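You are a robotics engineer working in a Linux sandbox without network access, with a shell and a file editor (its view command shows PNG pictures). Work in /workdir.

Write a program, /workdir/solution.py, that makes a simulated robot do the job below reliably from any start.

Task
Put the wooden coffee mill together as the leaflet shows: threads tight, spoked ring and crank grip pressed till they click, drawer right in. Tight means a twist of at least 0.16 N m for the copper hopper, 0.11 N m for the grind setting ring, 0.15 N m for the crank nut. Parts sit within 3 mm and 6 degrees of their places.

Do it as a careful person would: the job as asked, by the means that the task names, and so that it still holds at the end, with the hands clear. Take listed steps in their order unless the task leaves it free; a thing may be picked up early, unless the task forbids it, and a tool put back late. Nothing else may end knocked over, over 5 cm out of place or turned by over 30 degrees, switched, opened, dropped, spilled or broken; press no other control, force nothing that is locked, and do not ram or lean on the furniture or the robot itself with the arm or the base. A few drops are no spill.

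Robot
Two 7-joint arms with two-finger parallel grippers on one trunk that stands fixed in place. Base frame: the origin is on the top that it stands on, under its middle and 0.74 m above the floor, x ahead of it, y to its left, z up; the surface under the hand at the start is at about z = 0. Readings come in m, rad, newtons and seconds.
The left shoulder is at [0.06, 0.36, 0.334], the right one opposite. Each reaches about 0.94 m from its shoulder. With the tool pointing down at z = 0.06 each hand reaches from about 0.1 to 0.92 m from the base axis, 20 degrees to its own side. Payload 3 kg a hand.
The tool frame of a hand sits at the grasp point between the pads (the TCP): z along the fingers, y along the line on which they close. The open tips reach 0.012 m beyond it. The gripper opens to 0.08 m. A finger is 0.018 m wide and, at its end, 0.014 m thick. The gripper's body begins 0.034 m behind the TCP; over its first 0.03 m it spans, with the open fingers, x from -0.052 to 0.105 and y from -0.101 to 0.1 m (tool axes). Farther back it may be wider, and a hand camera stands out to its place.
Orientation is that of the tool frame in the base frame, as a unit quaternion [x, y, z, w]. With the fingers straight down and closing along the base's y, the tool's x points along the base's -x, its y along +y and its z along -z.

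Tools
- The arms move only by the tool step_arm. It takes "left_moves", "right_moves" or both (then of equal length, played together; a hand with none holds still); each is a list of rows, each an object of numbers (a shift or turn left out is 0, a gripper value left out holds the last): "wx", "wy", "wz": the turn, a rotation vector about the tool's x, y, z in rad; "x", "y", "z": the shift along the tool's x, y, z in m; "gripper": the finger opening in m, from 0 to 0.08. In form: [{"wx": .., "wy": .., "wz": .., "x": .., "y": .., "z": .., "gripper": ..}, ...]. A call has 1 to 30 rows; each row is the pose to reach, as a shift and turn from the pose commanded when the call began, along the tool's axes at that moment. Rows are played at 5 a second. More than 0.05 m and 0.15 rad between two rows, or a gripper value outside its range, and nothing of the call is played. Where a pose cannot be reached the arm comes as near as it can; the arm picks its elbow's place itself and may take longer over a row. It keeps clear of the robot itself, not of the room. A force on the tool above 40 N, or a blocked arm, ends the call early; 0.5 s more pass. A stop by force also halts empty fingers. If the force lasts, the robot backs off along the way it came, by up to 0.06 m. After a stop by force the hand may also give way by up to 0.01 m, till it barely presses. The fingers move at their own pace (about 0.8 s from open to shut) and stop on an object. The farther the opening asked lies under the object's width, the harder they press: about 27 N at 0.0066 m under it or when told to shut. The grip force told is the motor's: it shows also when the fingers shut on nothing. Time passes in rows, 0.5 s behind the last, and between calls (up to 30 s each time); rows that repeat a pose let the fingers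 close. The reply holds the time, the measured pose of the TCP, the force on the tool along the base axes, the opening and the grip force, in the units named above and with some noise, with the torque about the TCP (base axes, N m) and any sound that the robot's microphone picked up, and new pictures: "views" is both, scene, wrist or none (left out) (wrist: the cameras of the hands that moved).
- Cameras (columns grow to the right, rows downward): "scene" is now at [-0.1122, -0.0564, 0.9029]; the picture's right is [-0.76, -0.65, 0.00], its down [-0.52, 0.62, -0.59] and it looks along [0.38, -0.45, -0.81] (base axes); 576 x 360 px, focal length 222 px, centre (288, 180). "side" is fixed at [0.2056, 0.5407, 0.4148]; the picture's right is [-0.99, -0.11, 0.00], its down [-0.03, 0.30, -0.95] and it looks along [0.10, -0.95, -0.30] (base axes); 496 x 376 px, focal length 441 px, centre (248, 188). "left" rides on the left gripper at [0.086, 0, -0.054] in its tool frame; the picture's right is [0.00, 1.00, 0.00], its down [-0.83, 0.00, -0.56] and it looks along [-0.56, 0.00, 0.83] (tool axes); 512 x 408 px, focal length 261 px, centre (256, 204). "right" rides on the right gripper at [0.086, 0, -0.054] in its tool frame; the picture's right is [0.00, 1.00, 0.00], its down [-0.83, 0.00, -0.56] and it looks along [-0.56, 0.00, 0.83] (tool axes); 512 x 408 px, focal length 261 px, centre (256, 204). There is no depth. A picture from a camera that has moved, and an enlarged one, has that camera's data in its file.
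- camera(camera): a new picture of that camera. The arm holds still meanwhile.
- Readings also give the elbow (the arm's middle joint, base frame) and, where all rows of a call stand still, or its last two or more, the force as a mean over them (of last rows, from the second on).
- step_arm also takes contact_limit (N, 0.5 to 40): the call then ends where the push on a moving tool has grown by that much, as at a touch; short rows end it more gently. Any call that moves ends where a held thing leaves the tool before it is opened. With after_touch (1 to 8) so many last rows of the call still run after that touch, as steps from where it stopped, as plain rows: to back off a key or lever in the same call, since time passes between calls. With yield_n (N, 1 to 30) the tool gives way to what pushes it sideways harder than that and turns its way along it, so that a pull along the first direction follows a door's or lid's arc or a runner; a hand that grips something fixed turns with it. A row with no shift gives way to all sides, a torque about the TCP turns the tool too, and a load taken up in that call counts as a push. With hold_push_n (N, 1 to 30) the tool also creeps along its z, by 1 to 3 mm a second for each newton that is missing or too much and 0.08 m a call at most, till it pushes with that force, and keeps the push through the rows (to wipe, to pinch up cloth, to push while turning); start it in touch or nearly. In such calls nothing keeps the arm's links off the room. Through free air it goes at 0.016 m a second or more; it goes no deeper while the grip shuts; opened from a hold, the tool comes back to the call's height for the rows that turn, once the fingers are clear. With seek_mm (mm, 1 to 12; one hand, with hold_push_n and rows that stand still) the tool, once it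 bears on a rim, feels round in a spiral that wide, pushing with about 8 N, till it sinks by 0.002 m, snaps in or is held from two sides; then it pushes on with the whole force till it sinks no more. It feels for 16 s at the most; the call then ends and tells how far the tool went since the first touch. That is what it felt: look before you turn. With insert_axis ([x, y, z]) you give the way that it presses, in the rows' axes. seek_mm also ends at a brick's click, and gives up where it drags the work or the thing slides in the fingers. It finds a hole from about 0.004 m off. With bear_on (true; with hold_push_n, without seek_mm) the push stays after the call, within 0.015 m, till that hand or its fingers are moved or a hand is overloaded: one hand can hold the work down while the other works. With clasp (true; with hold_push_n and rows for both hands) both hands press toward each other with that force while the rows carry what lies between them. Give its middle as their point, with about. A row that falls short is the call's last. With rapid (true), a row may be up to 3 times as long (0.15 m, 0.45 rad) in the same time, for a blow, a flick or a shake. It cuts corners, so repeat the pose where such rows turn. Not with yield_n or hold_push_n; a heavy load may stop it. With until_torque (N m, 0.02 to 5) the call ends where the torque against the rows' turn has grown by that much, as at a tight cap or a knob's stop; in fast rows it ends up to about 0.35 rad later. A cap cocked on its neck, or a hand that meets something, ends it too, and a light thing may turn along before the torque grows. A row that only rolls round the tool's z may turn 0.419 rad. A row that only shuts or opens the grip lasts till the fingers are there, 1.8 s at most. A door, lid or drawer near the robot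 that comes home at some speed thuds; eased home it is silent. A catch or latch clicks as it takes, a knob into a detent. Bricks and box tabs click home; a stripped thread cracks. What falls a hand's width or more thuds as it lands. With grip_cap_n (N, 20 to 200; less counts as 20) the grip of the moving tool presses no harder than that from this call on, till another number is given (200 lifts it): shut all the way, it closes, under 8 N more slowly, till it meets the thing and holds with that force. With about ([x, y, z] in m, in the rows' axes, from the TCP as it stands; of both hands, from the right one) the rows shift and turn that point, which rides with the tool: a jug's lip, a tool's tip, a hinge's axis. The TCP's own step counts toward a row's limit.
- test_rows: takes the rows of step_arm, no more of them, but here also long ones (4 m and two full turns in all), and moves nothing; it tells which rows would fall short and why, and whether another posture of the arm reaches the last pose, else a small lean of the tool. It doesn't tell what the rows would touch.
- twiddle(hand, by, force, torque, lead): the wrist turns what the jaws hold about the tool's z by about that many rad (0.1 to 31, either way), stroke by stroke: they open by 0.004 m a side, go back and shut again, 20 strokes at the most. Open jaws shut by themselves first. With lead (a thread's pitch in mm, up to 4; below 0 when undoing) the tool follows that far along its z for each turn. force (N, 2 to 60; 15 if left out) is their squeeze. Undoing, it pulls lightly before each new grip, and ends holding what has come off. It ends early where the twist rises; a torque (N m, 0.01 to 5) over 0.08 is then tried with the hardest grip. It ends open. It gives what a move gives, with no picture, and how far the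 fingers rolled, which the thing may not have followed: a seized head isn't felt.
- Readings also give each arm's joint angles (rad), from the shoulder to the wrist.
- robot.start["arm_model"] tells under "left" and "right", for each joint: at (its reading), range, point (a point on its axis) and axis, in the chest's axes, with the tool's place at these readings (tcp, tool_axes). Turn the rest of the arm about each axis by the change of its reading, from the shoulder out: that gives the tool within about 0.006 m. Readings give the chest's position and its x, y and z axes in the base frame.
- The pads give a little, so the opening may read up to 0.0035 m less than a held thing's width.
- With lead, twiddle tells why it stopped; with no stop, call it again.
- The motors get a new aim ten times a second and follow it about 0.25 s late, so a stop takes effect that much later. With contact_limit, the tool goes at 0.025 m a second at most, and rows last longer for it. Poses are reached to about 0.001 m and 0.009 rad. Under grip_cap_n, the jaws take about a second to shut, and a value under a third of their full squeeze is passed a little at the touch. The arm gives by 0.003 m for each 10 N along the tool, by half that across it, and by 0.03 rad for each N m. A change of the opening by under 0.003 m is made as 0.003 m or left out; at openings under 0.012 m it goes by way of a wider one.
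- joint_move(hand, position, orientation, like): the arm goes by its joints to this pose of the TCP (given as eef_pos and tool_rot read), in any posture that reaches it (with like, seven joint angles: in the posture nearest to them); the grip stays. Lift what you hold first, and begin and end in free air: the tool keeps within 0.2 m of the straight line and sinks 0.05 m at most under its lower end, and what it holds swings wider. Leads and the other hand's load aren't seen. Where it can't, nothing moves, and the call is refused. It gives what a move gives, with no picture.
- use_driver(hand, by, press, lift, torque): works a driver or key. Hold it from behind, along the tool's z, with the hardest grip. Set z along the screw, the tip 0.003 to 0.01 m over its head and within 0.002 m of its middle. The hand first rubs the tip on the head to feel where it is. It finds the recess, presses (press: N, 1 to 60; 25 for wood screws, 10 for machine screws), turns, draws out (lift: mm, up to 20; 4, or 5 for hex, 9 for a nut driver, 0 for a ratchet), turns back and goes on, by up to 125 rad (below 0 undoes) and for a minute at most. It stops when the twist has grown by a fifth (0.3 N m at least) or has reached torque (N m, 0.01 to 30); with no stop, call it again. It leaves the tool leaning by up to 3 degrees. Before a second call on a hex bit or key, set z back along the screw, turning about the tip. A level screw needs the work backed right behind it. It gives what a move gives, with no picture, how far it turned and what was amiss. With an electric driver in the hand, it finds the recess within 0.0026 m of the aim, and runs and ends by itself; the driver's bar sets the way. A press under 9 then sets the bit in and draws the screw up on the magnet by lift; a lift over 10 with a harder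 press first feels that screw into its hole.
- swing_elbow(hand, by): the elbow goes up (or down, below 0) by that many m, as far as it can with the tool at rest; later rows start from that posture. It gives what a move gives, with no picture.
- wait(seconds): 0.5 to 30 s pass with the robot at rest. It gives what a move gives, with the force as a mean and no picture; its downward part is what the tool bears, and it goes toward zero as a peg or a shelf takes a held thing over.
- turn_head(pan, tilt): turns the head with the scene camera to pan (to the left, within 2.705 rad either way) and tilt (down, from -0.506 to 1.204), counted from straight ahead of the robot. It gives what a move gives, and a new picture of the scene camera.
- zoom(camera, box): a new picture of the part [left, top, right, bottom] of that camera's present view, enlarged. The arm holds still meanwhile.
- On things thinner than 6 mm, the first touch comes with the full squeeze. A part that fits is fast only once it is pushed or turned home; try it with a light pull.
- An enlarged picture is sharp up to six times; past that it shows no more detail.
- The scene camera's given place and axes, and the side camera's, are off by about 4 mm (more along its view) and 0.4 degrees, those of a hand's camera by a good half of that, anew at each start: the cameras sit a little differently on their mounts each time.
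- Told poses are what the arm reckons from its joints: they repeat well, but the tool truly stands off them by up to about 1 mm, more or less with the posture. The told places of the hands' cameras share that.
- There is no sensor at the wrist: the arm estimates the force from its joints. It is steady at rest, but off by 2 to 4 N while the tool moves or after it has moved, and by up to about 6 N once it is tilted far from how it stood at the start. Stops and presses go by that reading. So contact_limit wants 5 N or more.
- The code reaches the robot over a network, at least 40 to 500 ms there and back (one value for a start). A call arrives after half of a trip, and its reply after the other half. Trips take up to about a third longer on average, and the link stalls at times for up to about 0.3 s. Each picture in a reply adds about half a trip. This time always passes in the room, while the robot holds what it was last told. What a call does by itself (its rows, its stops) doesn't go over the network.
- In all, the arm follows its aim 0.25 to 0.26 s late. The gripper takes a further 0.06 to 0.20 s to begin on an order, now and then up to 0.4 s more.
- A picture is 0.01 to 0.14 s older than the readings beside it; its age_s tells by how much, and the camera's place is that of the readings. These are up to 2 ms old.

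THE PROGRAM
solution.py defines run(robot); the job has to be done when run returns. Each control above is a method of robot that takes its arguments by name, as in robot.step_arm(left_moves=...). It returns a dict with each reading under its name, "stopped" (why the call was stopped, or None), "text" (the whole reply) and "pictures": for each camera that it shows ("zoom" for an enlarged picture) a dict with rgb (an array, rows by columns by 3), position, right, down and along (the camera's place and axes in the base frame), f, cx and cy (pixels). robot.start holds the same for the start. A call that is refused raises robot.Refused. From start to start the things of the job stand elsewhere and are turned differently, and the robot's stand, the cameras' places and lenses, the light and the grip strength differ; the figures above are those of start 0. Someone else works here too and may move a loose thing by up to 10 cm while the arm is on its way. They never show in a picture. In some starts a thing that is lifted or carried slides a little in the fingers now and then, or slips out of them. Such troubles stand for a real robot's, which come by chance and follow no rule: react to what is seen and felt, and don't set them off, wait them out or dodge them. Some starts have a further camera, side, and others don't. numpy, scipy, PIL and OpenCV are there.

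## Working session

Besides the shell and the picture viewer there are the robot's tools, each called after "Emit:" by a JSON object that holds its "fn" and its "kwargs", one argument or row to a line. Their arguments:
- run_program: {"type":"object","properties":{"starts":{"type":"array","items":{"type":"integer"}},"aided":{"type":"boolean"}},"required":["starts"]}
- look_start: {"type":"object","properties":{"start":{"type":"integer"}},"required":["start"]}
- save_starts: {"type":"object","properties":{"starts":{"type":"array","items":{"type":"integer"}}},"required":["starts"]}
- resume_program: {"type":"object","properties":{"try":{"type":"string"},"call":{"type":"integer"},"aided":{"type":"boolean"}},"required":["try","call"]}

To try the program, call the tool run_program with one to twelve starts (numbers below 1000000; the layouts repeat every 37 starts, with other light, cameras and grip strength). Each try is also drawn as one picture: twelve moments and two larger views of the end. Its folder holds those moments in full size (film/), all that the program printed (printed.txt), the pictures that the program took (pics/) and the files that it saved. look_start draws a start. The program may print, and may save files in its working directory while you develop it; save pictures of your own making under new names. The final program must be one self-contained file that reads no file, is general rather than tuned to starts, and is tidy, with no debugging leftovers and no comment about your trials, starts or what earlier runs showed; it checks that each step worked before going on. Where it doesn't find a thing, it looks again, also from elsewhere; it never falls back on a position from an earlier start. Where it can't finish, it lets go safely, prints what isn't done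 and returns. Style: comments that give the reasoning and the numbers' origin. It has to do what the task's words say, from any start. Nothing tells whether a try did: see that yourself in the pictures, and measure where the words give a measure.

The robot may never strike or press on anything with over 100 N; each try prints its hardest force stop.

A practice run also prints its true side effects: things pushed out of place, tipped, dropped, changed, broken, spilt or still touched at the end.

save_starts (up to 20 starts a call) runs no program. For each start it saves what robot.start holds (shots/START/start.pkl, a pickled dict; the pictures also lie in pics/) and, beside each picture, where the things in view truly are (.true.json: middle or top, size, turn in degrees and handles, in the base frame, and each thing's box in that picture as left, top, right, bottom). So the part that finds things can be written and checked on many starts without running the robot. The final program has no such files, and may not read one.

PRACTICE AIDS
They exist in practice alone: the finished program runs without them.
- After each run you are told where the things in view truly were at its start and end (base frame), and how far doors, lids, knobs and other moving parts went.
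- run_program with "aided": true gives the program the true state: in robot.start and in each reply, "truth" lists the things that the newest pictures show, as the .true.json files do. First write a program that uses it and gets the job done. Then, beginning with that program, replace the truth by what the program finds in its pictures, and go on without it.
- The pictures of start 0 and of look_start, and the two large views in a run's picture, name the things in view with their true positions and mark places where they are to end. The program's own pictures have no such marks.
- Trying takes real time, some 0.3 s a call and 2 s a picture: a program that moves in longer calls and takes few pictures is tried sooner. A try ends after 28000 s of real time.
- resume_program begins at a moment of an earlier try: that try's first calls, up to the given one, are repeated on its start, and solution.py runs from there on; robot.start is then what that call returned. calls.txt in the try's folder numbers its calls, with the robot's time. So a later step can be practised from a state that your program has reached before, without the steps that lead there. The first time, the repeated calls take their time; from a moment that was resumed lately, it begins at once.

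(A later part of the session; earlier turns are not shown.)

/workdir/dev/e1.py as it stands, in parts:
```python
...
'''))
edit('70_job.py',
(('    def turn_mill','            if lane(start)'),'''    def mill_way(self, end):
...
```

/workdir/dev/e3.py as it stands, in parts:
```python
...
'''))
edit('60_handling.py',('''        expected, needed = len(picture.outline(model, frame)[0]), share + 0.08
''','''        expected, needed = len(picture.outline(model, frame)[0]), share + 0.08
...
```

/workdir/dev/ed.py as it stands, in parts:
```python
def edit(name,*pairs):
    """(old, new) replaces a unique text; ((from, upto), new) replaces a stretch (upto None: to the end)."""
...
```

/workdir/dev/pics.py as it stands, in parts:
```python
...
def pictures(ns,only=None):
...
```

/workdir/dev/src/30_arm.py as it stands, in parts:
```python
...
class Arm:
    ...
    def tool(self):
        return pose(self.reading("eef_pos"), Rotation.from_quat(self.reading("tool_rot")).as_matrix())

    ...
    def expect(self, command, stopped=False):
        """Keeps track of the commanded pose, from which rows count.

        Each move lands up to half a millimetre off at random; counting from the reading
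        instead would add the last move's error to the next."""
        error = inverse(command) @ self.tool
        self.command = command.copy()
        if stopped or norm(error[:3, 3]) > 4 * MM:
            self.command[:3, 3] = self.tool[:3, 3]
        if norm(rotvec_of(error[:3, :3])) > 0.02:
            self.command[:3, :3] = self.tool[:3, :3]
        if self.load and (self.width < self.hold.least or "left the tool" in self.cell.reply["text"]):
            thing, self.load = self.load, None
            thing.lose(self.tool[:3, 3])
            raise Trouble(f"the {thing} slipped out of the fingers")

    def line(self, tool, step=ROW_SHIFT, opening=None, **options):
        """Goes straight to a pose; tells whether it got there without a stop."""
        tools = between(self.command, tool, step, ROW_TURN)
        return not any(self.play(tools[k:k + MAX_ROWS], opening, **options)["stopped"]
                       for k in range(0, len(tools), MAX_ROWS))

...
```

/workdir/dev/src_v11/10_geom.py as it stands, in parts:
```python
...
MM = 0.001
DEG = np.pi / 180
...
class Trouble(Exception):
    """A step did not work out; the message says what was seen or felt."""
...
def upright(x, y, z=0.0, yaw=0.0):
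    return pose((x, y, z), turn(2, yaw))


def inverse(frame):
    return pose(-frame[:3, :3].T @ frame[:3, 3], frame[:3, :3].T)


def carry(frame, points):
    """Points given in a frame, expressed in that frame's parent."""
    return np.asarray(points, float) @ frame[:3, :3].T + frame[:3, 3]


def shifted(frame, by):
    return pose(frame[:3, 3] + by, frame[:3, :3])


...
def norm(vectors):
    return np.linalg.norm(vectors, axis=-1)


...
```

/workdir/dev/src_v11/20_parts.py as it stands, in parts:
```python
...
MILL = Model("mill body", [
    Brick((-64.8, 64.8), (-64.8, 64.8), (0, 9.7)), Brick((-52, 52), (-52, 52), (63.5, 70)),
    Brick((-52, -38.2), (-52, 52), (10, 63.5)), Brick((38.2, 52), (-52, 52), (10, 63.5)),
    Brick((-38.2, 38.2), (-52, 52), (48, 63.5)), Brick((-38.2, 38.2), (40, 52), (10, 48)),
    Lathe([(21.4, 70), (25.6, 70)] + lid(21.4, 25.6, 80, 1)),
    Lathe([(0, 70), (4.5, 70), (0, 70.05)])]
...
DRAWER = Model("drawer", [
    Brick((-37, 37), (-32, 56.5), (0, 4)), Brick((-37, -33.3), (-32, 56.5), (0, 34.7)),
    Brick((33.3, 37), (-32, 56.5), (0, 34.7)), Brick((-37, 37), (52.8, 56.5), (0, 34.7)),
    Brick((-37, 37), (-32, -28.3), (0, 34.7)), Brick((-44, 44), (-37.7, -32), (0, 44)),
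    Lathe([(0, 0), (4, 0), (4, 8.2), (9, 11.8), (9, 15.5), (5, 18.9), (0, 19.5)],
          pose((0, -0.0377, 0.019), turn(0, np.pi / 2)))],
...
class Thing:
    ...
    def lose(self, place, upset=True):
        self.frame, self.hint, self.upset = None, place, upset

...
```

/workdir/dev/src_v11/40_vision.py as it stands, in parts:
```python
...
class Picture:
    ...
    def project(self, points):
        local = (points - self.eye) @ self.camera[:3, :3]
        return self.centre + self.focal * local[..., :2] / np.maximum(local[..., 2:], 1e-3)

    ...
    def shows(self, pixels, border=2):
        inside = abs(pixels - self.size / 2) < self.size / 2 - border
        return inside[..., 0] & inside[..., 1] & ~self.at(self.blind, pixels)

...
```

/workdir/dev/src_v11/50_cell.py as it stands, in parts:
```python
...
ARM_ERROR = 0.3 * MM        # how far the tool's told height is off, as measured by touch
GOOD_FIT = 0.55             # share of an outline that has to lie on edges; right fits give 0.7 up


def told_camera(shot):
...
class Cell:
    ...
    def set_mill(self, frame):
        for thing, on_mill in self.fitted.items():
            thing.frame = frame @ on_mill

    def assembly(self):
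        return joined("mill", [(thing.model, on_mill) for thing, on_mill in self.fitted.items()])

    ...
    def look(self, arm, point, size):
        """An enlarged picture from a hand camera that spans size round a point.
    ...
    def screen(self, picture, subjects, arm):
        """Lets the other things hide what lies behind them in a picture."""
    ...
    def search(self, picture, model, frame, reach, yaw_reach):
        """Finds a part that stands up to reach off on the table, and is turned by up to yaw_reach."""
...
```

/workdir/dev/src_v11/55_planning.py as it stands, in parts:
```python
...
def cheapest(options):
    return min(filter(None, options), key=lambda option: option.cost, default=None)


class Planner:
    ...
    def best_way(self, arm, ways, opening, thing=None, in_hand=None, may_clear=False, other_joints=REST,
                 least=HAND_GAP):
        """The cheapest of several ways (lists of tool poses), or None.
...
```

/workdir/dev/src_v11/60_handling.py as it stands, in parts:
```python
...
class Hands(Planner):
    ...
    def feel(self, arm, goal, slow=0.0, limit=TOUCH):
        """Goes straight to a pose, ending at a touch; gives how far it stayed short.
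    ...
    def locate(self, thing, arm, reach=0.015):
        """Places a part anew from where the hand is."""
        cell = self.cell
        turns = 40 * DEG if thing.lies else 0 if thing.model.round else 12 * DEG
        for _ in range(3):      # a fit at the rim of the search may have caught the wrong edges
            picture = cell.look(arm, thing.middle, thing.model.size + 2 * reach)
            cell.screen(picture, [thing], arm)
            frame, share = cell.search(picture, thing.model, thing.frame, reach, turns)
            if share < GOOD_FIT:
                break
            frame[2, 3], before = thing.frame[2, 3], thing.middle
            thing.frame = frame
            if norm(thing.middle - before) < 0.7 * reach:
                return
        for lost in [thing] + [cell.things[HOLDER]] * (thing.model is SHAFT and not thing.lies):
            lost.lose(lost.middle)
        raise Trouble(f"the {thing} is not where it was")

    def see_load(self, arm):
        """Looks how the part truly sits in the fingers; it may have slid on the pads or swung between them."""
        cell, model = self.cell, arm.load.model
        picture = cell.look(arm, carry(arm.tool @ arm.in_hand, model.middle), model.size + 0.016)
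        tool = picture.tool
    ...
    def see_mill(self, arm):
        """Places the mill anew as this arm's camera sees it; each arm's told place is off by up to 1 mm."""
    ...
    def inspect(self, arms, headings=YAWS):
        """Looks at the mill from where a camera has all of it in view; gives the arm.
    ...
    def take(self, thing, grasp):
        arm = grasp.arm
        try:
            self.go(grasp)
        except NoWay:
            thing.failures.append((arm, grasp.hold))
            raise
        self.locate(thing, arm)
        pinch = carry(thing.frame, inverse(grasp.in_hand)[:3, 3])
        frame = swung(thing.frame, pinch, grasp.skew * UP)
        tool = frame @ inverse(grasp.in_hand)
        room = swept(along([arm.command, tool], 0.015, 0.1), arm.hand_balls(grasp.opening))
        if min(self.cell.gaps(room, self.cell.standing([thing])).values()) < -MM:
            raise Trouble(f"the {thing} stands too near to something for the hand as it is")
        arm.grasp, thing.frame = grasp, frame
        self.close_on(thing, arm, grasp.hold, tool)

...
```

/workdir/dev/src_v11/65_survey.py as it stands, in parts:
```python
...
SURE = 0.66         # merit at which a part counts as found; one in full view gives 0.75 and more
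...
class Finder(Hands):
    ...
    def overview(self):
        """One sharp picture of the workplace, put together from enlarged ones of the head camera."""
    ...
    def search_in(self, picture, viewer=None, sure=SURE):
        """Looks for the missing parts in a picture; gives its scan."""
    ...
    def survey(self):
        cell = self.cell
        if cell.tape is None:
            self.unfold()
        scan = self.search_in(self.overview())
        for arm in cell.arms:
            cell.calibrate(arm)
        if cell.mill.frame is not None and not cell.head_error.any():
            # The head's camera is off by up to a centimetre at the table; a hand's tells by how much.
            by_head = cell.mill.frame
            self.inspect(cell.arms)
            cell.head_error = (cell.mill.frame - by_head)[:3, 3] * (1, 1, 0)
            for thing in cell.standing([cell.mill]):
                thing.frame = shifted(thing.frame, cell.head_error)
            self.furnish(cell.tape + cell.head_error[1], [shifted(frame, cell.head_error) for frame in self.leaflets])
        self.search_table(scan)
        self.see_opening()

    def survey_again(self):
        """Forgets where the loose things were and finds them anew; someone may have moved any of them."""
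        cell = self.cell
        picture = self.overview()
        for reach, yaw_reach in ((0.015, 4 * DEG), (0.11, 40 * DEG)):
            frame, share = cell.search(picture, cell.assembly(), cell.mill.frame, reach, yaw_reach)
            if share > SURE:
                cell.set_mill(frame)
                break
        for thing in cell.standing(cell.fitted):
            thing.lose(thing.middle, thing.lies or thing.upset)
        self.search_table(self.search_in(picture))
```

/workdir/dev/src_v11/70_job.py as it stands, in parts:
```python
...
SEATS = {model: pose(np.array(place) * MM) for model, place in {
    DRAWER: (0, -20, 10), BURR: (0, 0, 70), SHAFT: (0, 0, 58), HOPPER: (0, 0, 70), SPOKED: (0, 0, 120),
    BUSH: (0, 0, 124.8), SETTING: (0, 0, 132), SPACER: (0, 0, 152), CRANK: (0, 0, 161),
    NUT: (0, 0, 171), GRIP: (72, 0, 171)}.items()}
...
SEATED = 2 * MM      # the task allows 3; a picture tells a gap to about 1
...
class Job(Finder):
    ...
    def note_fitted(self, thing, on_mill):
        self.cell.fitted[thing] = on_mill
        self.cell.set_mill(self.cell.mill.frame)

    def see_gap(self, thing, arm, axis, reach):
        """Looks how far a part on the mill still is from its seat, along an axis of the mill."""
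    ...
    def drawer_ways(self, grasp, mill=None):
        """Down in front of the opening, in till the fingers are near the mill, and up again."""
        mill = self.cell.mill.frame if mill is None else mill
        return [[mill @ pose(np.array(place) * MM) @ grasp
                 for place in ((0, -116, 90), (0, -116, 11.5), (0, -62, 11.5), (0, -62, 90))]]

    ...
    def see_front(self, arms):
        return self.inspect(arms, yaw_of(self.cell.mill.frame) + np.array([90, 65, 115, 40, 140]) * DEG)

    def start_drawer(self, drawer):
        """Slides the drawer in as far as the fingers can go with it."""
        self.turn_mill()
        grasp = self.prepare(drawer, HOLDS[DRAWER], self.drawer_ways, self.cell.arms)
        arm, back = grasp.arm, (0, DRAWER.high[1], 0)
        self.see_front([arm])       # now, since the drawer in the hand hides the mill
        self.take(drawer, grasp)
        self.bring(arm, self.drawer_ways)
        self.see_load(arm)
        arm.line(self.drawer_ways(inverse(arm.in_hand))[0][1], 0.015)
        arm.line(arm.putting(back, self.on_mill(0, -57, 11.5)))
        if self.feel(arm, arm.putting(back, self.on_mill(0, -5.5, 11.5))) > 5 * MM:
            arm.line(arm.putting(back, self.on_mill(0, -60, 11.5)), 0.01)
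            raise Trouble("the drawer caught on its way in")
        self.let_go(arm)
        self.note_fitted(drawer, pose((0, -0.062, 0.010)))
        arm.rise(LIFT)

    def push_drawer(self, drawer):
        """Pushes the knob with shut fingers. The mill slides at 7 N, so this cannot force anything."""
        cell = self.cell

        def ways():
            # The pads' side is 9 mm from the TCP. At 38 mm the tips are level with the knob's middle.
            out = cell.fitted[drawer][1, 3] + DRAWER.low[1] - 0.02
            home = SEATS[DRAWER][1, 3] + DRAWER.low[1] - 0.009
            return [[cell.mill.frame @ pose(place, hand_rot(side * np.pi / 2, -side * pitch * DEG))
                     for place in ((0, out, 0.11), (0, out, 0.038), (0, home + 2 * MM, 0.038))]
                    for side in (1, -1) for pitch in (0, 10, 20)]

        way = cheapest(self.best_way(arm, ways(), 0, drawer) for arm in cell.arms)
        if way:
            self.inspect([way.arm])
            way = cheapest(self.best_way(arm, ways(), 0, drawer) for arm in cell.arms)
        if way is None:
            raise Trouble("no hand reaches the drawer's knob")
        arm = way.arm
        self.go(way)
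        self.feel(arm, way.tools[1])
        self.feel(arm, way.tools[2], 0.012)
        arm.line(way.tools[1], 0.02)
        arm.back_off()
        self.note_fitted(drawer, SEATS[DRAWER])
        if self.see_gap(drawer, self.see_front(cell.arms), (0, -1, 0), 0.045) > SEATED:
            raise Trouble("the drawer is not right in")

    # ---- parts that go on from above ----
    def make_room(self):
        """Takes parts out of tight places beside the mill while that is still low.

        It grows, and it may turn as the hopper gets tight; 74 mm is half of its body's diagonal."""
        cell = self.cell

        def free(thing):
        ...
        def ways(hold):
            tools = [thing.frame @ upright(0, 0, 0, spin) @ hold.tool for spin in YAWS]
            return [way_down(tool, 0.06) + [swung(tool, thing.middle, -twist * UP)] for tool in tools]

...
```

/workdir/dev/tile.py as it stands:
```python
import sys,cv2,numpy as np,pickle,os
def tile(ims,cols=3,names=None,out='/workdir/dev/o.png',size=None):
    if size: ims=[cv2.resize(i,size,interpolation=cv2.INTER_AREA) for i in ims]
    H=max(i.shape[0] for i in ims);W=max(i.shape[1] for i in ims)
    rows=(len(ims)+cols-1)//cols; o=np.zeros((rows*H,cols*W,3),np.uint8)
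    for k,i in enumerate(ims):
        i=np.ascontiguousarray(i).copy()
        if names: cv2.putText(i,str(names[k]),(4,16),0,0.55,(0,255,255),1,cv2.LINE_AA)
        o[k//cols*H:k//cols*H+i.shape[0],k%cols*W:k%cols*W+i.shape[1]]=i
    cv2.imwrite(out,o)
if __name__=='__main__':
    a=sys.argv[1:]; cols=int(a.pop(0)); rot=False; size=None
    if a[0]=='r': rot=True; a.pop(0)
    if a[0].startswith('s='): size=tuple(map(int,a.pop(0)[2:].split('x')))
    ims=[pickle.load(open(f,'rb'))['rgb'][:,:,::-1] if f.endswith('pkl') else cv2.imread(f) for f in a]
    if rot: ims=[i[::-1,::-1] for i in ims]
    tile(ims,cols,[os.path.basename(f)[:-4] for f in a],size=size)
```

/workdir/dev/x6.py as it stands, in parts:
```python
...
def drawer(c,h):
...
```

```bash
cd /workdir; ls runs/051_start85 runs/051_start84; ls runs/051_start85/pics | wc -l; sed -n 340,470p runs/051_start85/calls.txt | awk '{printf "%s %s %s; ", $1,$2,$4}'; echo; ls runs/051_start85/pics | sed -n 1,400p | tr '\n' ' ' | cut -c1-3000
```

```text
runs/051_start84:
calls.txt
film
film.png
pics
printed.txt
solution.py

runs/051_start85:
calls.txt
film
film.png
pics
printed.txt
solution.py
246
340 887.4 step_arm; 341 890.0 joint_move; 342 891.3 wait; 343 891.7 zoom; 344 894.5 zoom; 345 897.0 joint_move; 346 899.3 joint_move; 347 900.6 step_arm; 348 903.5 joint_move; 349 906.3 joint_move; 350 907.9 joint_move; 351 909.3 wait; 352 909.7 zoom; 353 911.3 step_arm; 354 914.2 step_arm; 355 915.7 step_arm; 356 917.9 step_arm; 357 920.7 joint_move; 358 922.0 joint_move; 359 923.4 wait; 360 923.8 zoom; 361 924.6 zoom; 362 927.5 zoom; 363 929.0 step_arm; 364 935.7 step_arm; 365 937.9 step_arm; 366 939.0 step_arm; 367 941.8 step_arm; 368 944.1 step_arm; 369 945.6 step_arm; 370 947.1 wait; 371 947.5 zoom; 372 948.3 zoom; 373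 951.2 zoom; 374 952.6 step_arm; 375 959.0 step_arm; 376 961.2 step_arm; 377 962.3 step_arm; 378 965.3 step_arm; 379 967.8 step_arm; 380 968.9 step_arm; 381 971.6 step_arm; 382 973.8 step_arm; 383 975.3 step_arm; 384 976.8 wait; 385 977.2 zoom; 386 977.9 zoom; 387 980.9 zoom; 388 982.5 step_arm; 389 988.7 step_arm; 390 991.0 step_arm; 391 992.1 step_arm; 392 995.0 step_arm; 393 997.4 step_arm; 394 998.5 step_arm; 395 1001.2 step_arm; 396 1003.4 step_arm; 397 1004.5 step_arm; 398 1007.4 step_arm; 399 1009.7 step_arm; 400 1010.8 step_arm; 401 1014.0 step_arm; 402 1016.2 step_arm; 403 1017.7 step_arm; 404 1019.1 wait; 405 1019.5 zoom; 406 1020.3 zoom; 407 1023.1 zoom; 408 1024.8 step_arm; 409 1028.4 step_arm; 410 1030.9 step_arm; 411 1036.1 step_arm; 412 1038.5 step_arm; 413 1039.7 step_arm; 414 1042.3 step_arm; 415 1044.9 step_arm; 416 1046.0 step_arm; 417 1049.0 step_arm; 418 1051.5 step_arm; 419 1052.6 step_arm; 420 1055.5 step_arm; 421 1058.0 step_arm; 422 1059.0 step_arm; 423 1062.0 step_arm; 424 1064.2 step_arm; 425 1065.7 step_arm; 426 1067.0 wait; 427 1067.4 zoom; 428 1068.2 zoom; 429 1071.1 zoom; 430 1072.5 step_arm; 431 1078.9 step_arm; 432 1081.2 step_arm; 433 1082.3 step_arm; 434 1085.2 step_arm; 435 1087.5 step_arm; 436 1088.6 step_arm; 437 1091.3 step_arm; 438 1093.9 step_arm; 439 1095.3 step_arm; 440 1096.8 wait; 441 1097.1 zoom; 442 1097.9 zoom; 443 1100.8 zoom; 444 1102.3 step_arm; 445 1105.8 step_arm; 446 1108.3 step_arm; 447 1109.5 step_arm; 448 1112.3 step_arm; 449 1114.7 step_arm; 450 1115.8 step_arm; 451 1118.8 step_arm; 452 1124.6 step_arm; 453 1126.9 step_arm; 454 1128.4 step_arm; 455 1129.7 joint_move; 456 1132.6 joint_move; 457 1133.7 step_arm; 458 1140.8 step_arm; 459 1142.2 step_arm; 460 1144.3 step_arm; 461 1146.0 step_arm; 462 1147.5 joint_move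; 463 1150.0 joint_move; 464 1151.3 wait; 465 1151.8 zoom; 466 1154.2 zoom; 467 1160.0 joint_move; 468 1162.7 joint_move; 469 1164.8 joint_move; 470 1167.1 joint_move; 
000_left.json 000_left.png 000_right.json 000_right.png 000_scene.json 000_scene.png 000_side.json 000_side.png 006_scene.json 006_scene.png 007_zoom.json 007_zoom.png 008_zoom.json 008_zoom.png 009_zoom.json 009_zoom.png 010_zoom.json 010_zoom.png 011_zoom.json 011_zoom.png 012_zoom.json 012_zoom.png 014_zoom.json 014_zoom.png 015_zoom.json 015_zoom.png 016_zoom.json 016_zoom.png 020_zoom.json 020_zoom.png 021_zoom.json 021_zoom.png 025_zoom.json 025_zoom.png 026_zoom.json 026_zoom.png 031_zoom.json 031_zoom.png 035_zoom.json 035_zoom.png 036_zoom.json 036_zoom.png 037_zoom.json 037_zoom.png 041_zoom.json 041_zoom.png 043_zoom.json 043_zoom.png 048_zoom.json 048_zoom.png 056_zoom.json 056_zoom.png 064_zoom.json 064_zoom.png 071_zoom.json 071_zoom.png 082_zoom.json 082_zoom.png 089_zoom.json 089_zoom.png 095_zoom.json 095_zoom.png 105_zoom.json 105_zoom.png 112_zoom.json 112_zoom.png 121_zoom.json 121_zoom.png 125_zoom.json 125_zoom.png 133_zoom.json 133_zoom.png 144_zoom.json 144_zoom.png 157_zoom.json 157_zoom.png 158_zoom.json 158_zoom.png 162_zoom.json 162_zoom.png 172_zoom.json 172_zoom.png 173_zoom.json 173_zoom.png 187_zoom.json 187_zoom.png 194_zoom.json 194_zoom.png 195_zoom.json 195_zoom.png 206_zoom.json 206_zoom.png 216_zoom.json 216_zoom.png 217_zoom.json 217_zoom.png 278_zoom.json 278_zoom.png 279_zoom.json 279_zoom.png 283_zoom.json 283_zoom.png 292_zoom.json 292_zoom.png 293_zoom.json 293_zoom.png 310_zoom.json 310_zoom.png 321_zoom.json 321_zoom.png 322_zoom.json 322_zoom.png 323_zoom.json 323_zoom.png 336_zoom.json 336_zoom.png 344_zoom.json 344_zoom.png 345_zoom.json 345_zoom.png 346_zoom.json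 346_zoom.png 363_zoom.json 363_zoom.png 365_zoom.json 365_zoom.png 369_zoom.json 369_zoom.png 378_zoom.json 378_zoom.png 379_zoom.json 379_zoom.png 380_zoom.json 380_zoom.png 391_zoom.json 391_zoom.png 392_zoom.json 392_zoom.png 400_zoom.json 400_zoom.png 408_zoom.json 408_zoom.png 409_zoom.json 409_zoom.png 410_zoom.json 410_zoom.png 420_zoom.json 420_zoom.png 421_zoom.json 421_zoom.png 422_zoom.json 422_zoom.png 434_zoom.json 434_zoom.png 435_zoom.json 435_zoom.png 436_zoom.json 436_zoom.png 455_zoom.json 455_zoom.png 456_zoom.json 456_zoom.png 457_zoom.json 457_zoom.png 478_zoom.json 478_zoom.png 479_zoom.json 479_zoom.png 480_zoom.json 480_zoom.png 492_zoom.json 492_zoom.png 493_zoom.json 493_zoom.png 495_zoom.json 495_zoom.png 517_zoom.json 517_zoom.png 518_zoom.json 518_zoom.png 527_zoom.json 527_zoom.png 528_zoom.json 528_zoom.png 535_zoom.json 535_zoom.png 543_zoom.json 543_zoom.png 544_zoom.json 544_zoom.png 545_zoom.json 545_zoom.png 559_zoom.json 559_zoom.png 567_zoom.json 567_zoom.png 568_zoom.json 568_zoom.png 569_zoom.json 569_zoom.png 599_zoom.json 599_zoom.png 600_zoom.json 600_zoom.png 604_zoom.json 604_zoom.png 605_zoom.json 605_zoom.png 613_zoom.json 613_zoom.png 621_zoom.json 621_zoom.png 627_zoom.json 627_zoom.png 630_zoom.json 630_zoom.png 639_zoom.json 639_zoom.png 640_zoom.json 640_zoom.png 641_zoom.json 641_zoom.p
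```

```bash
cd /workdir; P=runs/051_start85/pics; python3 dev/tile.py 4 $P/365_zoom.png $P/369_zoom.png $P/378_zoom.png $P/380_zoom.png $P/391_zoom.png $P/400_zoom.png $P/408_zoom.png $P/410_zoom.png $P/420_zoom.png $P/422_zoom.png $P/434_zoom.png $P/436_zoom.png $P/455_zoom.png $P/457_zoom.png $P/478_zoom.png $P/480_zoom.png
```

```text
(no output)
```

View /workdir/dev/o.png

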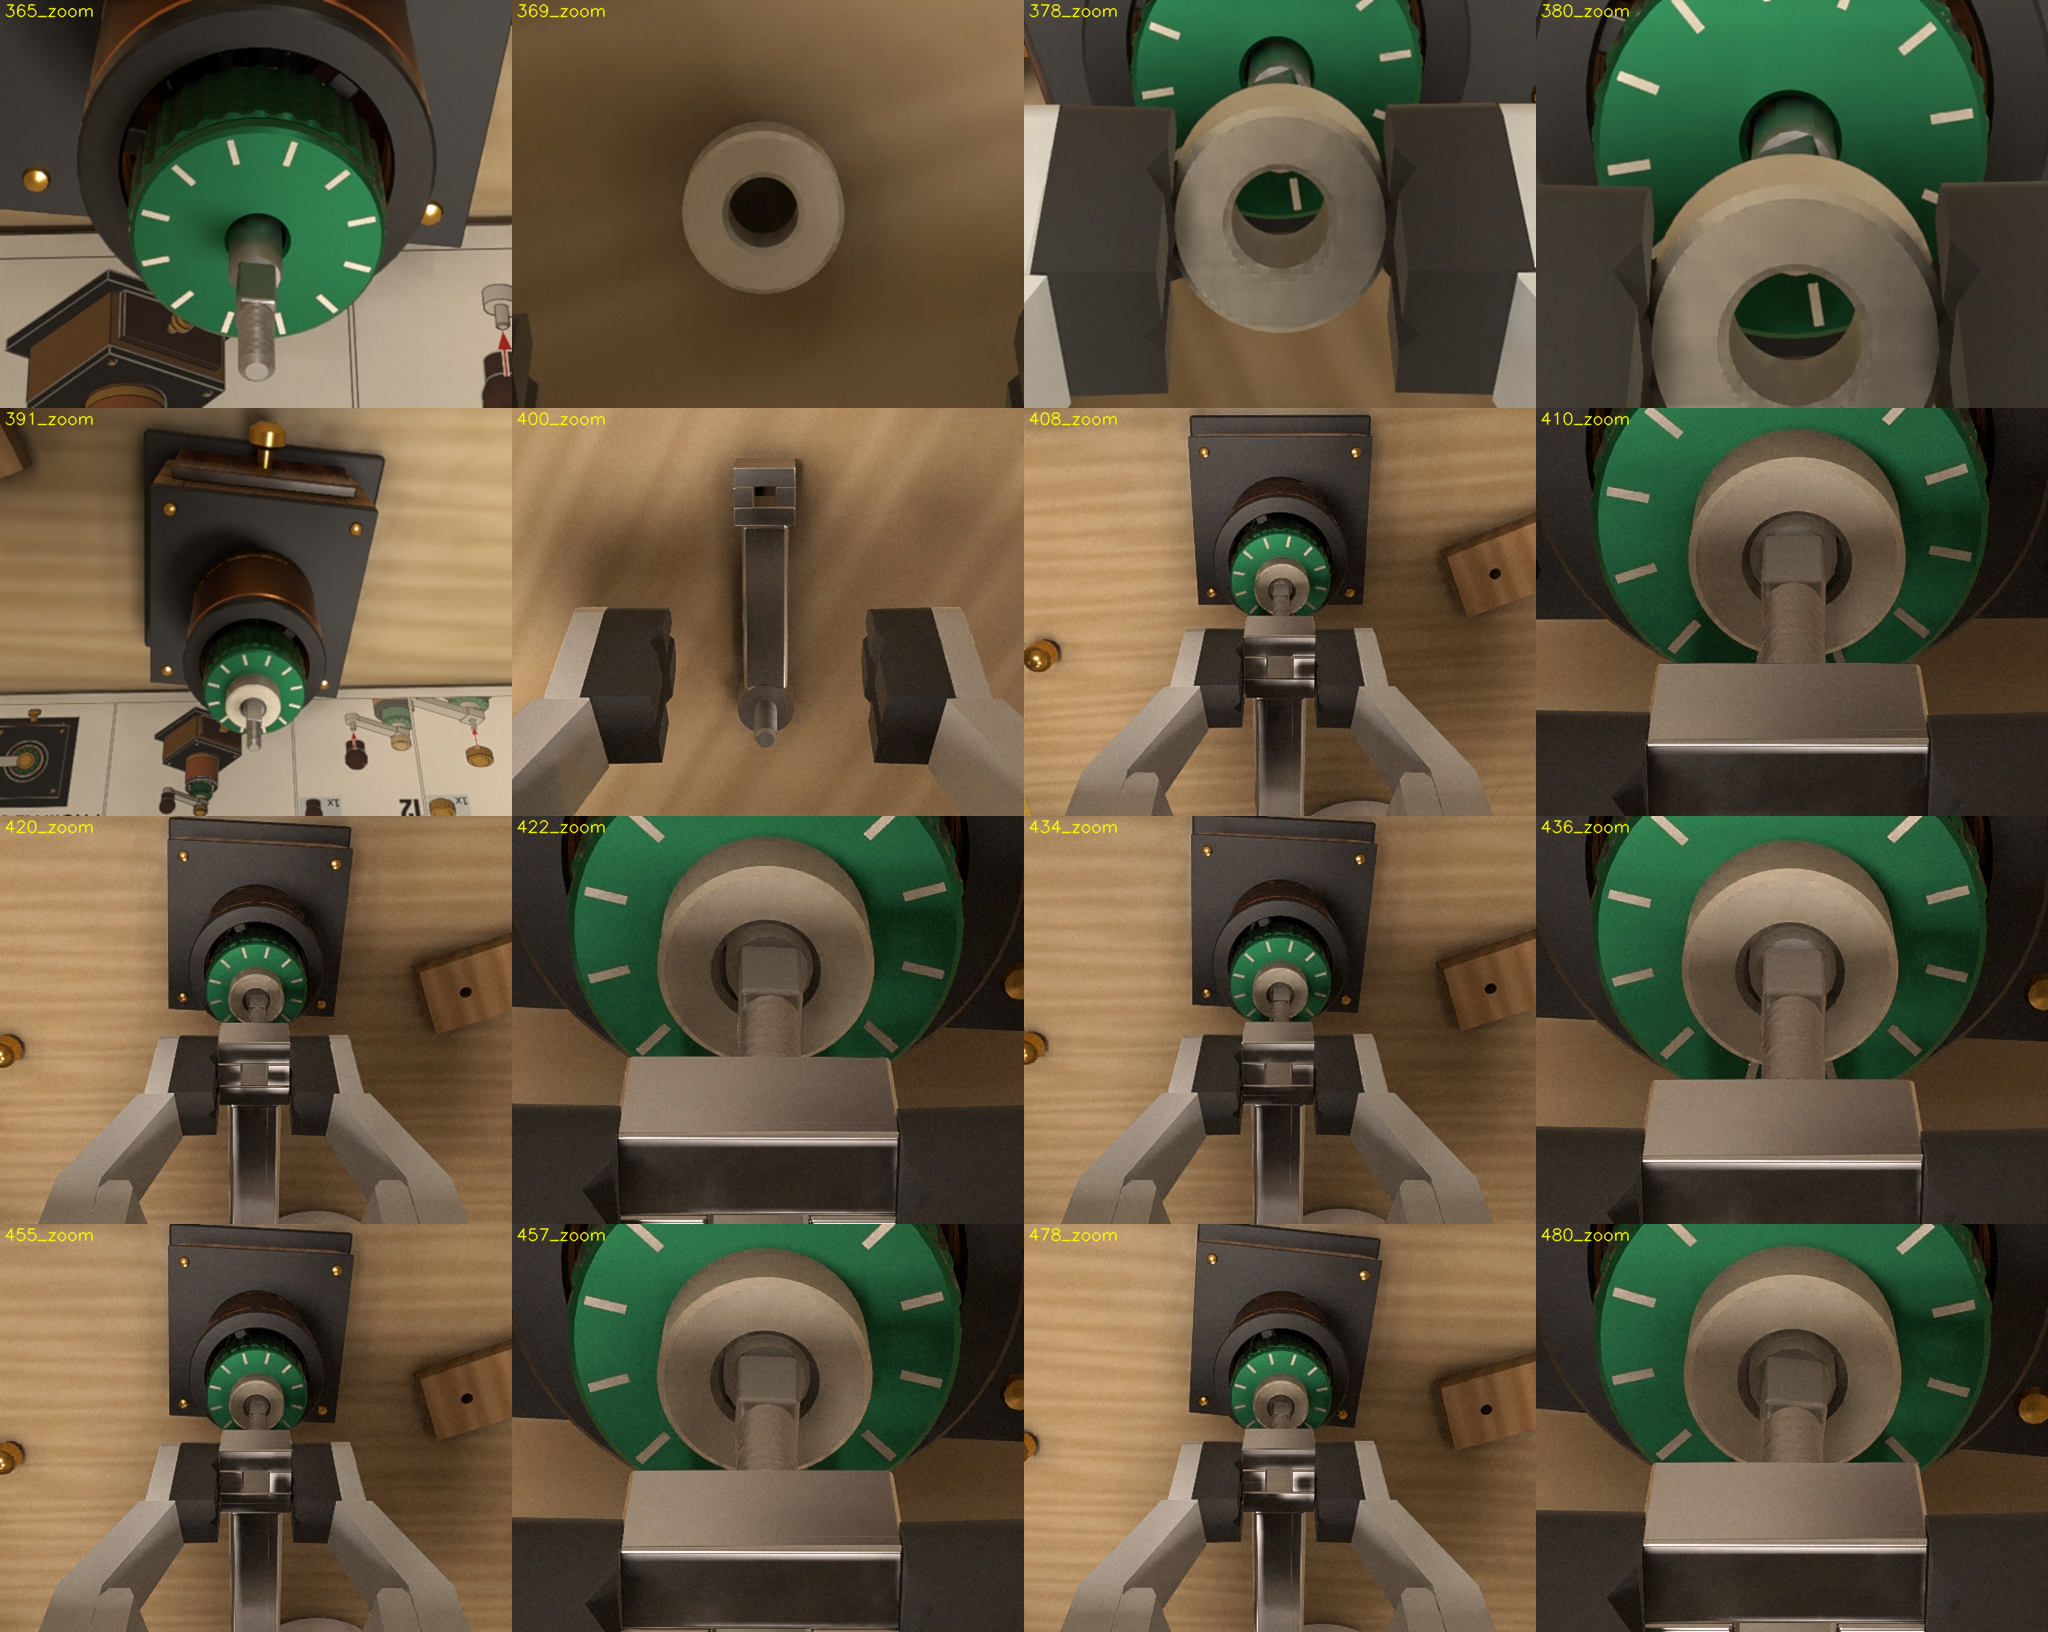

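```bash
cd /workdir; cat > dev/e40.py <<'EOF'
import sys; sys.path.insert(0,'dev')
from ed import edit
edit('30_arm.py',
("""            thing.lose(self.tool[:3, 3])
            raise Trouble(f"the {thing} slipped""",
"""            if thing is self.cell.mill:
                self.cell.set_mill(self.tool @ self.in_hand)
            elif thing not in self.cell.fitted:
                thing.lose(self.tool[:3, 3])
            raise Trouble(f"the {thing} slipped"""))
edit('60_handling.py',
("""        if share < GOOD_FIT:
            raise Trouble("the mill is not where it was")
        cell.set_mill(seen)
        return picture
""",
"""        if share < GOOD_FIT:
            self.find_mill_in(cell.look(arm, carry(frame, model.middle), 0.4), arm)
            raise Trouble("the mill is not where it was")
        cell.set_mill(seen)
        return picture

    def find_mill_in(self, picture, viewer=None):
        \"\"\"Looks for the mill as far off as someone may have moved it.\"\"\"
        cell = self.cell
        for reach, yaw_reach in ((0.015, 4 * DEG), (0.11, 40 * DEG)):
            frame, share = cell.search(picture, cell.assembly(), cell.mill.frame, reach, yaw_reach)
            if share > SURE:
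                return cell.set_mill(frame)
"""),
("""        self.locate(thing, arm)
        pinch =""",
"""        if thing is self.cell.mill:
            self.see_mill(arm)
        else:
            self.locate(thing, arm)
        pinch ="""))
EOF
grep -n "SURE" dev/src/*.py | head -20; cat dev/ed.py; ls runs/051_start84/pics | tr '\n' ' ' | cut -c1-900; cat runs/051_start84/pics/031_zoom.json
```

```text
dev/src/65_survey.py:7:SURE = 0.66         # merit at which a part counts as found; one in full view gives 0.75 and more
dev/src/65_survey.py:142:        if viewer and merit > MAYBE and (len(rots) > 1 or model.round and merit < SURE):
dev/src/65_survey.py:168:    def search_in(self, picture, viewer=None, sure=SURE):
dev/src/65_survey.py:175:                frame, merit = perched if perched[1] > SURE else (frame, merit)
dev/src/65_survey.py:194:        for distance, sure in ((0.3, SURE), (0.24, SURE - 0.1)):
dev/src/65_survey.py:293:            if share > SURE:
def edit(name,*pairs):
    """(old, new) replaces a unique text; ((from, upto), new) replaces a stretch (upto None: to the end)."""
    p='/workdir/dev/src/'+name; s=open(p).read()
    for old,new in pairs:
        if isinstance(old,tuple):
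            a=s.index(old[0]); b=s.index(old[1],a) if old[1] else len(s); s=s[:a]+new+s[b:]
        else:
            assert s.count(old)==1,(name,old,s.count(old)); s=s.replace(old,new)
    open(p,'w').write(s)
000_left.json 000_left.png 000_right.json 000_right.png 000_scene.json 000_scene.png 000_side.json 000_side.png 007_scene.json 007_scene.png 008_zoom.json 008_zoom.png 009_zoom.json 009_zoom.png 010_zoom.json 010_zoom.png 011_zoom.json 011_zoom.png 012_zoom.json 012_zoom.png 013_zoom.json 013_zoom.png 014_zoom.json 014_zoom.png 015_zoom.json 015_zoom.png 016_zoom.json 016_zoom.png 021_zoom.json 021_zoom.png 022_zoom.json 022_zoom.png 026_zoom.json 026_zoom.png 027_zoom.json 027_zoom.png 032_zoom.json 032_zoom.png 040_zoom.json 040_zoom.png 041_zoom.json 041_zoom.png 050_zoom.json 050_zoom.png 051_zoom.json 051_zoom.png 053_zoom.json 053_zoom.png 054_zoom.json 054_zoom.png 063_zoom.json 063_zoom.png 064_zoom.json 064_zoom.png 068_zoom.json 068_zoom.png 074_scene.json 074_scene.png 075_zoom.json 075_zoom.png 076_zoom.json 076_zoom.png 077_zoom.json 077_zoom.png 078_zoom.json 078_zoom.png 0cat: runs/051_start84/pics/031_zoom.json: No such file or directory
```

```bash
cd /workdir; cat > dev/e40.py <<'EOF'
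import sys; sys.path.insert(0,'dev')
from ed import edit
edit('30_arm.py',
("""            thing.lose(self.tool[:3, 3])
            raise Trouble(f"the {thing} slipped""",
"""            if thing is self.cell.mill:
                self.cell.set_mill(self.tool @ self.in_hand)
            elif thing not in self.cell.fitted:
                thing.lose(self.tool[:3, 3])
            raise Trouble(f"the {thing} slipped"""))
edit('50_cell.py',
("""GOOD_FIT = 0.55             # share of an outline that has to lie on edges; right fits give 0.7 up
""",
"""GOOD_FIT = 0.55             # share of an outline that has to lie on edges; right fits give 0.7 up
SURE = 0.66                 # and what it takes in a wide search; a part in full view gives 0.75 up
"""))
edit('60_handling.py',
("""        if share < GOOD_FIT:
            raise Trouble("the mill is not where it was")
        cell.set_mill(seen)
        return picture
""",
"""        if share < GOOD_FIT:
            picture = cell.look(arm, carry(frame, model.middle), 0.4)
            cell.screen(picture, cell.fitted, arm)
            self.find_mill_in(picture)
            raise Trouble("the mill is not where it was")
        cell.set_mill(seen)
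        return picture

    def find_mill_in(self, picture):
        \"\"\"Looks for the mill where it was, and then as far off as someone may have moved it.\"\"\"
        cell = self.cell
        for reach, yaw_reach in ((0.015, 4 * DEG), (0.11, 40 * DEG)):
            frame, share = cell.search(picture, cell.assembly(), cell.mill.frame, reach, yaw_reach)
            if share > SURE:
                cell.set_mill(frame)
                break
"""),
("""        self.locate(thing, arm)
        pinch =""",
"""        if thing is self.cell.mill:
            self.see_mill(arm)
        else:
            self.locate(thing, arm)
        pinch ="""))
edit('65_survey.py',
("""SURE = 0.66         # merit at which a part counts as found; one in full view gives 0.75 and more
MAYBE = 0.45        # and at which its place is worth a closer look
""","""MAYBE = 0.45        # merit at which a place is worth a closer look
HEAD_ERROR = 0.02   # 4 mm and 0.4 degrees at the head's camera make up to 13 mm at the table
"""),
("""        scan = self.search_in(self.overview())
""","""        picture = self.overview()
        if cell.mill.frame is not None:     # from a try that was broken off
            cell.mill.lose(cell.mill.middle, False)
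        scan = self.search_in(picture)
"""),
("""            # The head's camera is off by up to a centimetre at the table; a hand's tells by how much.
            by_head = cell.mill.frame
            self.inspect(cell.arms)
""","""            # A hand's camera tells how far off the head's is.
            by_head = cell.mill.frame
            self.inspect(cell.arms)
            if norm((cell.mill.frame - by_head)[:2, 3]) > HEAD_ERROR:
                raise Trouble("the mill has been moved")
"""),
("""        for reach, yaw_reach in ((0.015, 4 * DEG), (0.11, 40 * DEG)):
            frame, share = cell.search(picture, cell.assembly(), cell.mill.frame, reach, yaw_reach)
            if share > SURE:
                cell.set_mill(frame)
                break
""","""        self.find_mill_in(picture)
"""))
edit('70_job.py',
("""        arm.line(self.drawer_ways(inverse(arm.in_hand))[0][1], 0.015)
""","""        if self.feel(arm, self.drawer_ways(inverse(arm.in_hand))[0][1]) > 3 * MM:
            raise Trouble("the drawer met something in front of the mill")
"""),
("""        way = cheapest(self.best_way(arm, ways(), 0, drawer) for arm in cell.arms)
        if way:
            self.inspect""","""        if drawer not in cell.fitted:
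            self.start_drawer(drawer)
        way = cheapest(self.best_way(arm, ways(), 0, drawer) for arm in cell.arms)
        if way:
            self.inspect"""),
("""        self.note_fitted(drawer, SEATS[DRAWER])
        if self.see_gap(drawer, self.see_front(cell.arms), (0, -1, 0), 0.045) > SEATED:
            raise Trouble("the drawer is not right in")
""","""        self.note_fitted(drawer, SEATS[DRAWER])
        arm = self.see_front(cell.arms)
        try:
            gap = self.see_gap(drawer, arm, (0, -1, 0), 0.045)
        except Trouble:     # it has missed the opening
            del cell.fitted[drawer]
            drawer.lose(drawer.middle, False)
            raise
        if gap > SEATED:
            raise Trouble("the drawer is not right in")
"""))
EOF
python3 dev/e40.py; sh dev/build.sh; python3 dev/lint.py; ls runs/033_* -d | head -3; ls runs/033_start0 2>/dev/null | head -30; sed -n 1,40p dev/sct2.py
```

```text
unused arg edges eye
unused arg edges eye
unused arg hits eye
long []
2817 lines
491 # What the controller keeps the hands out of round an arm's base (test_rows tells where): a post
1871 trials = (self.best_grasp(arm, thing, frame, hold, False) for arm, hold in pairs)
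1872 return any(trial and trial.cost - trial.hold.cost < 3.5 for trial in trials)
2110 They differ from those of the earlier looks (point, heading) at that place."""
2111 earlier = [heading for place, heading in looks if norm(place - point) < 0.04]
2112 headings = np.array([yaw for yaw in YAWS if all(abs(wrap(yaw - other)) > 70 * DEG for other in earlier)])
runs/033_start0
runs/033_start1
runs/033_start11
calls.txt
film
film.png
first.pkl
hand0right.pkl
hand1right.pkl
hand2left.pkl
pics
printed.txt
solution.py
tile00.pkl
tile01.pkl
tile02.pkl
tile10.pkl
tile11.pkl
tile12.pkl
tile20.pkl
tile21.pkl
tile22.pkl
tile30.pkl
tile31.pkl
tile32.pkl
truth.pkl
whole.pkl
# hand pictures: each part alone is missing, the rest is known
from pics import *
import svt
LOG=[]
def find(s,m,rots):
    f,mer=svt._find(s,m,rots); LOG.append((m,f,mer,s.lay_on(m,f,s.likeness(m),0)[1] if f is not None else 0)); return f,mer
Scan.find=find
for n,name,c,j,P0,viewer,fr in pictures(map(int,sys.argv[1:]),'hand'):
    out=[]; t=time.time()
    for m in fr:
        if m is SHAFT: continue
        P=Picture(dict(rgb=P0.rgb,f=P0.focal,cx=P0.centre[0],cy=P0.centre[1]),P0.camera); LOG.clear()
        for k,th in c.things.items(): th.frame=fr[k][0] if k in fr else upright(5,5); th.hint=None
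        c.things[m].frame=None
        if os.environ.get('HINT'): c.things[m].hint=np.zeros(3)
        j.search_in(P,viewer); m,f,mer,reg=LOG[0]
        g,sh=fr[m]; vis=P.shows(P.project(carry(g,m.skin))).mean()
        ok=f is not None and norm(carry(f,m.middle)-carry(g,m.middle))<.007 and (abs(f[:3,2]@g[:3,2])>.93 if m in(BURR,SPACER) else f[:3,2]@g[:3,2]>.93) and (m.round or abs(wrap(yaw_of(f)-yaw_of(g),np.pi/2 if m is MILL else 2*np.pi))<.09)
        nm=m.name.split()[-1][:5] if m not in(BURR,SPOKED,SETTING) else {BURR:'burr',SPOKED:'spok',SETTING:'sett'}[m]
        if ok and mer>.72: out.append('%.0f'%(mer*100))
        elif ok: out.append('%s:%.0f(r%.0f)'%(nm,mer*100,reg*100))
        elif mer>.55: out.append('WRONG-%s:%.0f(r%.0f,d%.0f)'%(nm,mer*100,reg*100,1e3*norm(carry(f,m.middle)-carry(g,m.middle))))
        elif vis>.8 and sh>.6: out.append('MISS-%s'%nm)
    print(n,name[:6],'%.0fs'%(time.time()-t),' '.join(out),flush=True)
```

```bash
cd /workdir/dev; cat pics.py | head -50; cat > t40.py <<'EOF'
from pics import *
rng=np.random.default_rng(1)
for n,name,c,j,P0,viewer,fr in pictures(map(int,sys.argv[1:]),'hand'):
    g,sh=fr[MILL]; vis=P0.shows(P0.project(carry(g,MILL.skin))).mean()
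    for k,th in c.things.items(): th.frame=fr[k][0] if k in fr else upright(5,5)
    out=[]; t=time.time()
    for _ in range(2):
        a=rng.uniform(0,7); d=rng.uniform(.04,.1)
        c.mill.frame=shifted(g@upright(0,0,0,rng.uniform(-.3,.3)),d*np.array([np.cos(a),np.sin(a),0]))
        c.screen(P0,c.fitted,viewer)
        for reach,yr in ((0.015,4*DEG),(0.11,40*DEG)):
            f,s=c.search(P0,c.assembly(),c.mill.frame,reach,yr)
            out.append('%.2f/%.0fmm'%(s,1e3*norm((f-g)[:2,3])))
    print(n,name[:6],'vis %.2f'%vis,'%.0fs'%(time.time()-t),out,flush=True)
EOF
ls -d ../runs/033_* | sed 's/.*start//' | tr '\n' ' '; nproc; for s in "0 1" "11 2" ; do (timeout 280 python3 t40.py $s > /tmp/t40_${s// /_}.txt 2>&1 &) ; done; sleep 100; cat /tmp/t40_*.txt
```

```text
# all saved survey pictures with fitted true poses: yields (n, name, cell, job, Picture, viewer, poses)
from svt import *
BY={m.name:m for m in MATERIALS}
POSES=pickle.load(open('/tmp/col.pkl','rb'))[1] if not os.path.exists('/workdir/dev/poses.pkl') else pickle.load(open('/workdir/dev/poses.pkl','rb'))
def pictures(ns,only=None):
    for n in ns:
        run=f'033_start{n}'; c,j=fresh(n); w=shot(run,'whole'); c.reply=dict(c.reply,**w['reply']); j.see_room(Picture(w,told_camera(w)))
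        for (k,name),fr in POSES.items():
            if k!=n or (only and not name.startswith(only)): continue
            s=mosaic(run) if name=='mosaic' else pickle.load(open(f'/workdir/runs/{run}/{name}','rb')); viewer=None
            if name!='mosaic': c.reply=dict(c.reply,**s['reply']); viewer=c.left if 'left' in name else c.right
            for t in c.things.values(): t.frame=None; t.hint=None
            yield n,name,c,j,Picture(s,told_camera(s)),viewer,{BY[m]:v for m,v in fr.items()}
0 1 11 13 16 20 22 23 24 26 36 5 2
0 hand0r vis 0.04 10s ['0.63/92mm', '0.61/118mm', '0.00/59mm', '0.00/59mm']
0 hand1r vis 0.99 18s ['0.54/50mm', '0.94/0mm', '0.48/77mm', '0.95/0mm']
0 hand2l vis 0.65 18s ['0.47/88mm', '0.86/0mm', '0.64/35mm', '0.87/1mm']
1 hand1r vis 0.33 12s ['0.53/61mm', '0.93/0mm', '0.40/68mm', '0.93/0mm']
1 hand2l vis 1.00 28s ['0.47/68mm', '0.93/1mm', '0.56/50mm', '0.91/1mm']
Traceback (most recent call last):
  File "/workdir/dev/t40.py", line 3, in <module>
    for n,name,c,j,P0,viewer,fr in pictures(map(int,sys.argv[1:]),'hand'):
                                   ~~~~~~~~^^^^^^^^^^^^^^^^^^^^^^^^^^^^^^
  File "/workdir/dev/pics.py", line 7, in pictures
    run=f'033_start{n}'; c,j=fresh(n); w=shot(run,'whole'); c.reply=dict(c.reply,**w['reply']); j.see_room(Picture(w,told_camera(w)))
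                                         ~~~~^^^^^^^^^^^^^
  File "/workdir/dev/sv.py", line 3, in shot
    def shot(run,name): return pickle.load(open(glob.glob(f'/workdir/runs/{run}/{name}*.pkl')[0],'rb'))
                                                ~~~~~~~~~~~~~~~~~~~~~~~~~~~~~~~~~~~~~~~~~~~~~^^^
IndexError: list index out of range
```

```bash
cd /workdir; grep -n "see_mill" dev/hooks.py dev/*.py | head; grep -h "mill" runs/045_*/printed.txt runs/049_*/printed.txt runs/046_*/printed.txt | grep -v "=====" | head -20
```

```text
dev/e1.py:137:                self.see_mill(arm)
dev/e1.py:170:        self.see_mill(way.arm)
dev/e40.py:43:            self.see_mill(arm)
dev/feas.py:4:Hands.see_mill=lambda s,a: None
dev/x15.py:18:    arm=way.arm; job.go(way); arm.fingers(OPEN); job.see_mill(arm); arm.fingers(opening)
dev/x16.py:18:    arm=way.arm; job.go(way); arm.fingers(OPEN); job.see_mill(arm); arm.fingers(opening)
dev/x17.py:18:    arm=way.arm; job.go(way); arm.fingers(OPEN); job.see_mill(arm); arm.fingers(opening)
dev/x17.py:121:    arm=way.arm; job.go(way); arm.fingers(OPEN); job.see_mill(arm); arm.fingers(0.048)
dev/x4.py:16:            h.see_load(a); h.see_mill(a); tr(m)
dev/x4.py:18:            h.let_go(a); a.rise(.07); th.frame=c.mill.frame@seat; c.fitted[th]=seat; h.locate(th,a) if m.round else h.see_mill(a); tr(m,MILL)
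[25]   fit004 mill at [ 425.75 -320.75    0.06] yaw 86.5 tilt 0.0 share 0.90 
[49]   fit030 mill at [ 425.95 -320.5     0.04] yaw 86.6 tilt 0.0 share 0.91 
[79]   fit038 mill at [ 426.82 -320.55   -0.03] yaw -93.3 tilt 0.0 share 0.88 
[98]   fit043 mill at [ 427.   -320.82   -0.09] yaw -93.2 tilt 0.0 share 0.87 
[110]   fit044 mill at [ 428.52 -320.68   -0.1 ] yaw -93.3 tilt 0.0 share 0.84 
[145]   fit051 mill at [ 428.99 -320.86    0.07] yaw -93.4 tilt 0.0 share 0.90 
[162]   fit054 mill at [ 426.87 -321.05    0.05] yaw -93.4 tilt 0.0 share 0.86 
[180]   fit057 mill at [ 428.51 -321.65    0.24] yaw -93.4 tilt 0.0 share 0.82 
[231]   fit058 mill at [ 427.36 -321.77   -0.12] yaw -95.9 tilt 0.0 share 0.86 
[248]   fit062 mill at [ 428.83 -322.34   -0.22] yaw -95.8 tilt 0.0 share 0.88 
[277]   fit065 mill at [ 429.46 -323.19    0.3 ] yaw -95.9 tilt 0.0 share 0.80 
[302]   fit069 mill at [ 429.08 -322.21   -0.16] yaw -95.7 tilt 0.0 share 0.86 
[318]   fit071 mill at [ 429.16 -322.05   -0.27] yaw -95.7 tilt 0.0 share 0.89 
[334]   fit075 mill at [ 429.18 -323.35    0.16] yaw -95.9 tilt 0.0 share 0.86 
[345]   fit077 mill at [ 427.62 -322.27    0.23] yaw -95.8 tilt 0.0 share 0.88 
[362]   fit080 mill at [ 428.62 -322.08   -0.19] yaw -95.5 tilt 0.0 share 0.84 
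[373]   fit083 mill at [ 428.88 -321.73   -0.26] yaw -95.5 tilt 0.0 share 0.87 
[387]   fit086 mill at [ 428.76 -321.69   -0.13] yaw -95.6 tilt 0.0 share 0.86 
[429]   fit093 mill at [ 428.83 -323.09    0.13] yaw -95.7 tilt 0.0 share 0.84 
[456]   fit095 mill at [ 427.19 -322.53    0.02] yaw -95.8 tilt 0.0 share 0.72 
```

```bash
cd /workdir; grep -h " mill at" runs/04[4-9]_*/printed.txt | sed 's/.*share //' | awk '{printf "%.2f\n", int($1*20)/20}' | sort | uniq -c; grep -h "Trouble" runs/04[4-9]_*/printed.txt runs/05*/printed.txt | sed 's/.*Trouble: //; s/\. Trying.*//' | sed -E 's/(ring burr|burr shaft|copper hopper|spoked ring|bronze bush|grind setting ring|crank spacer|crank nut|crank grip|drawer)/X/' | sort | uniq -c | sort -rn
```

```text
      1 0.35
      5 0.40
      1 0.45
      3 0.50
      5 0.55
      3 0.60
      1 0.65
      9 0.70
     36 0.75
    222 0.80
    545 0.85
    211 0.90
     10 0.95
     17 the X is nowhere to be seen
     15 the X slipped out of the fingers
     11 the fingers did not close on the X
     11 no hand can take the X to its place
     10 the X caught on its way in
      8 the mill is not where it was
      8 the X is not where it was
      6 the X has sprung out of its catch
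      6 no camera gets a view of the mill
      5 the X is not screwed right down
      5 no way to bring the X
      2 the left arm was stopped on its way
      2 the hand met something on its way to the X
      2 the crank's pin is not where it was
      2 the crank does not go down to its place
      1 the crank slipped out of the fingers
      1 the X does not sit in the fingers as it was taken
      1     raise Trouble(trouble) from trouble
      1     raise Trouble(f"the {self.missing()[0]} is nowhere to be seen")
```

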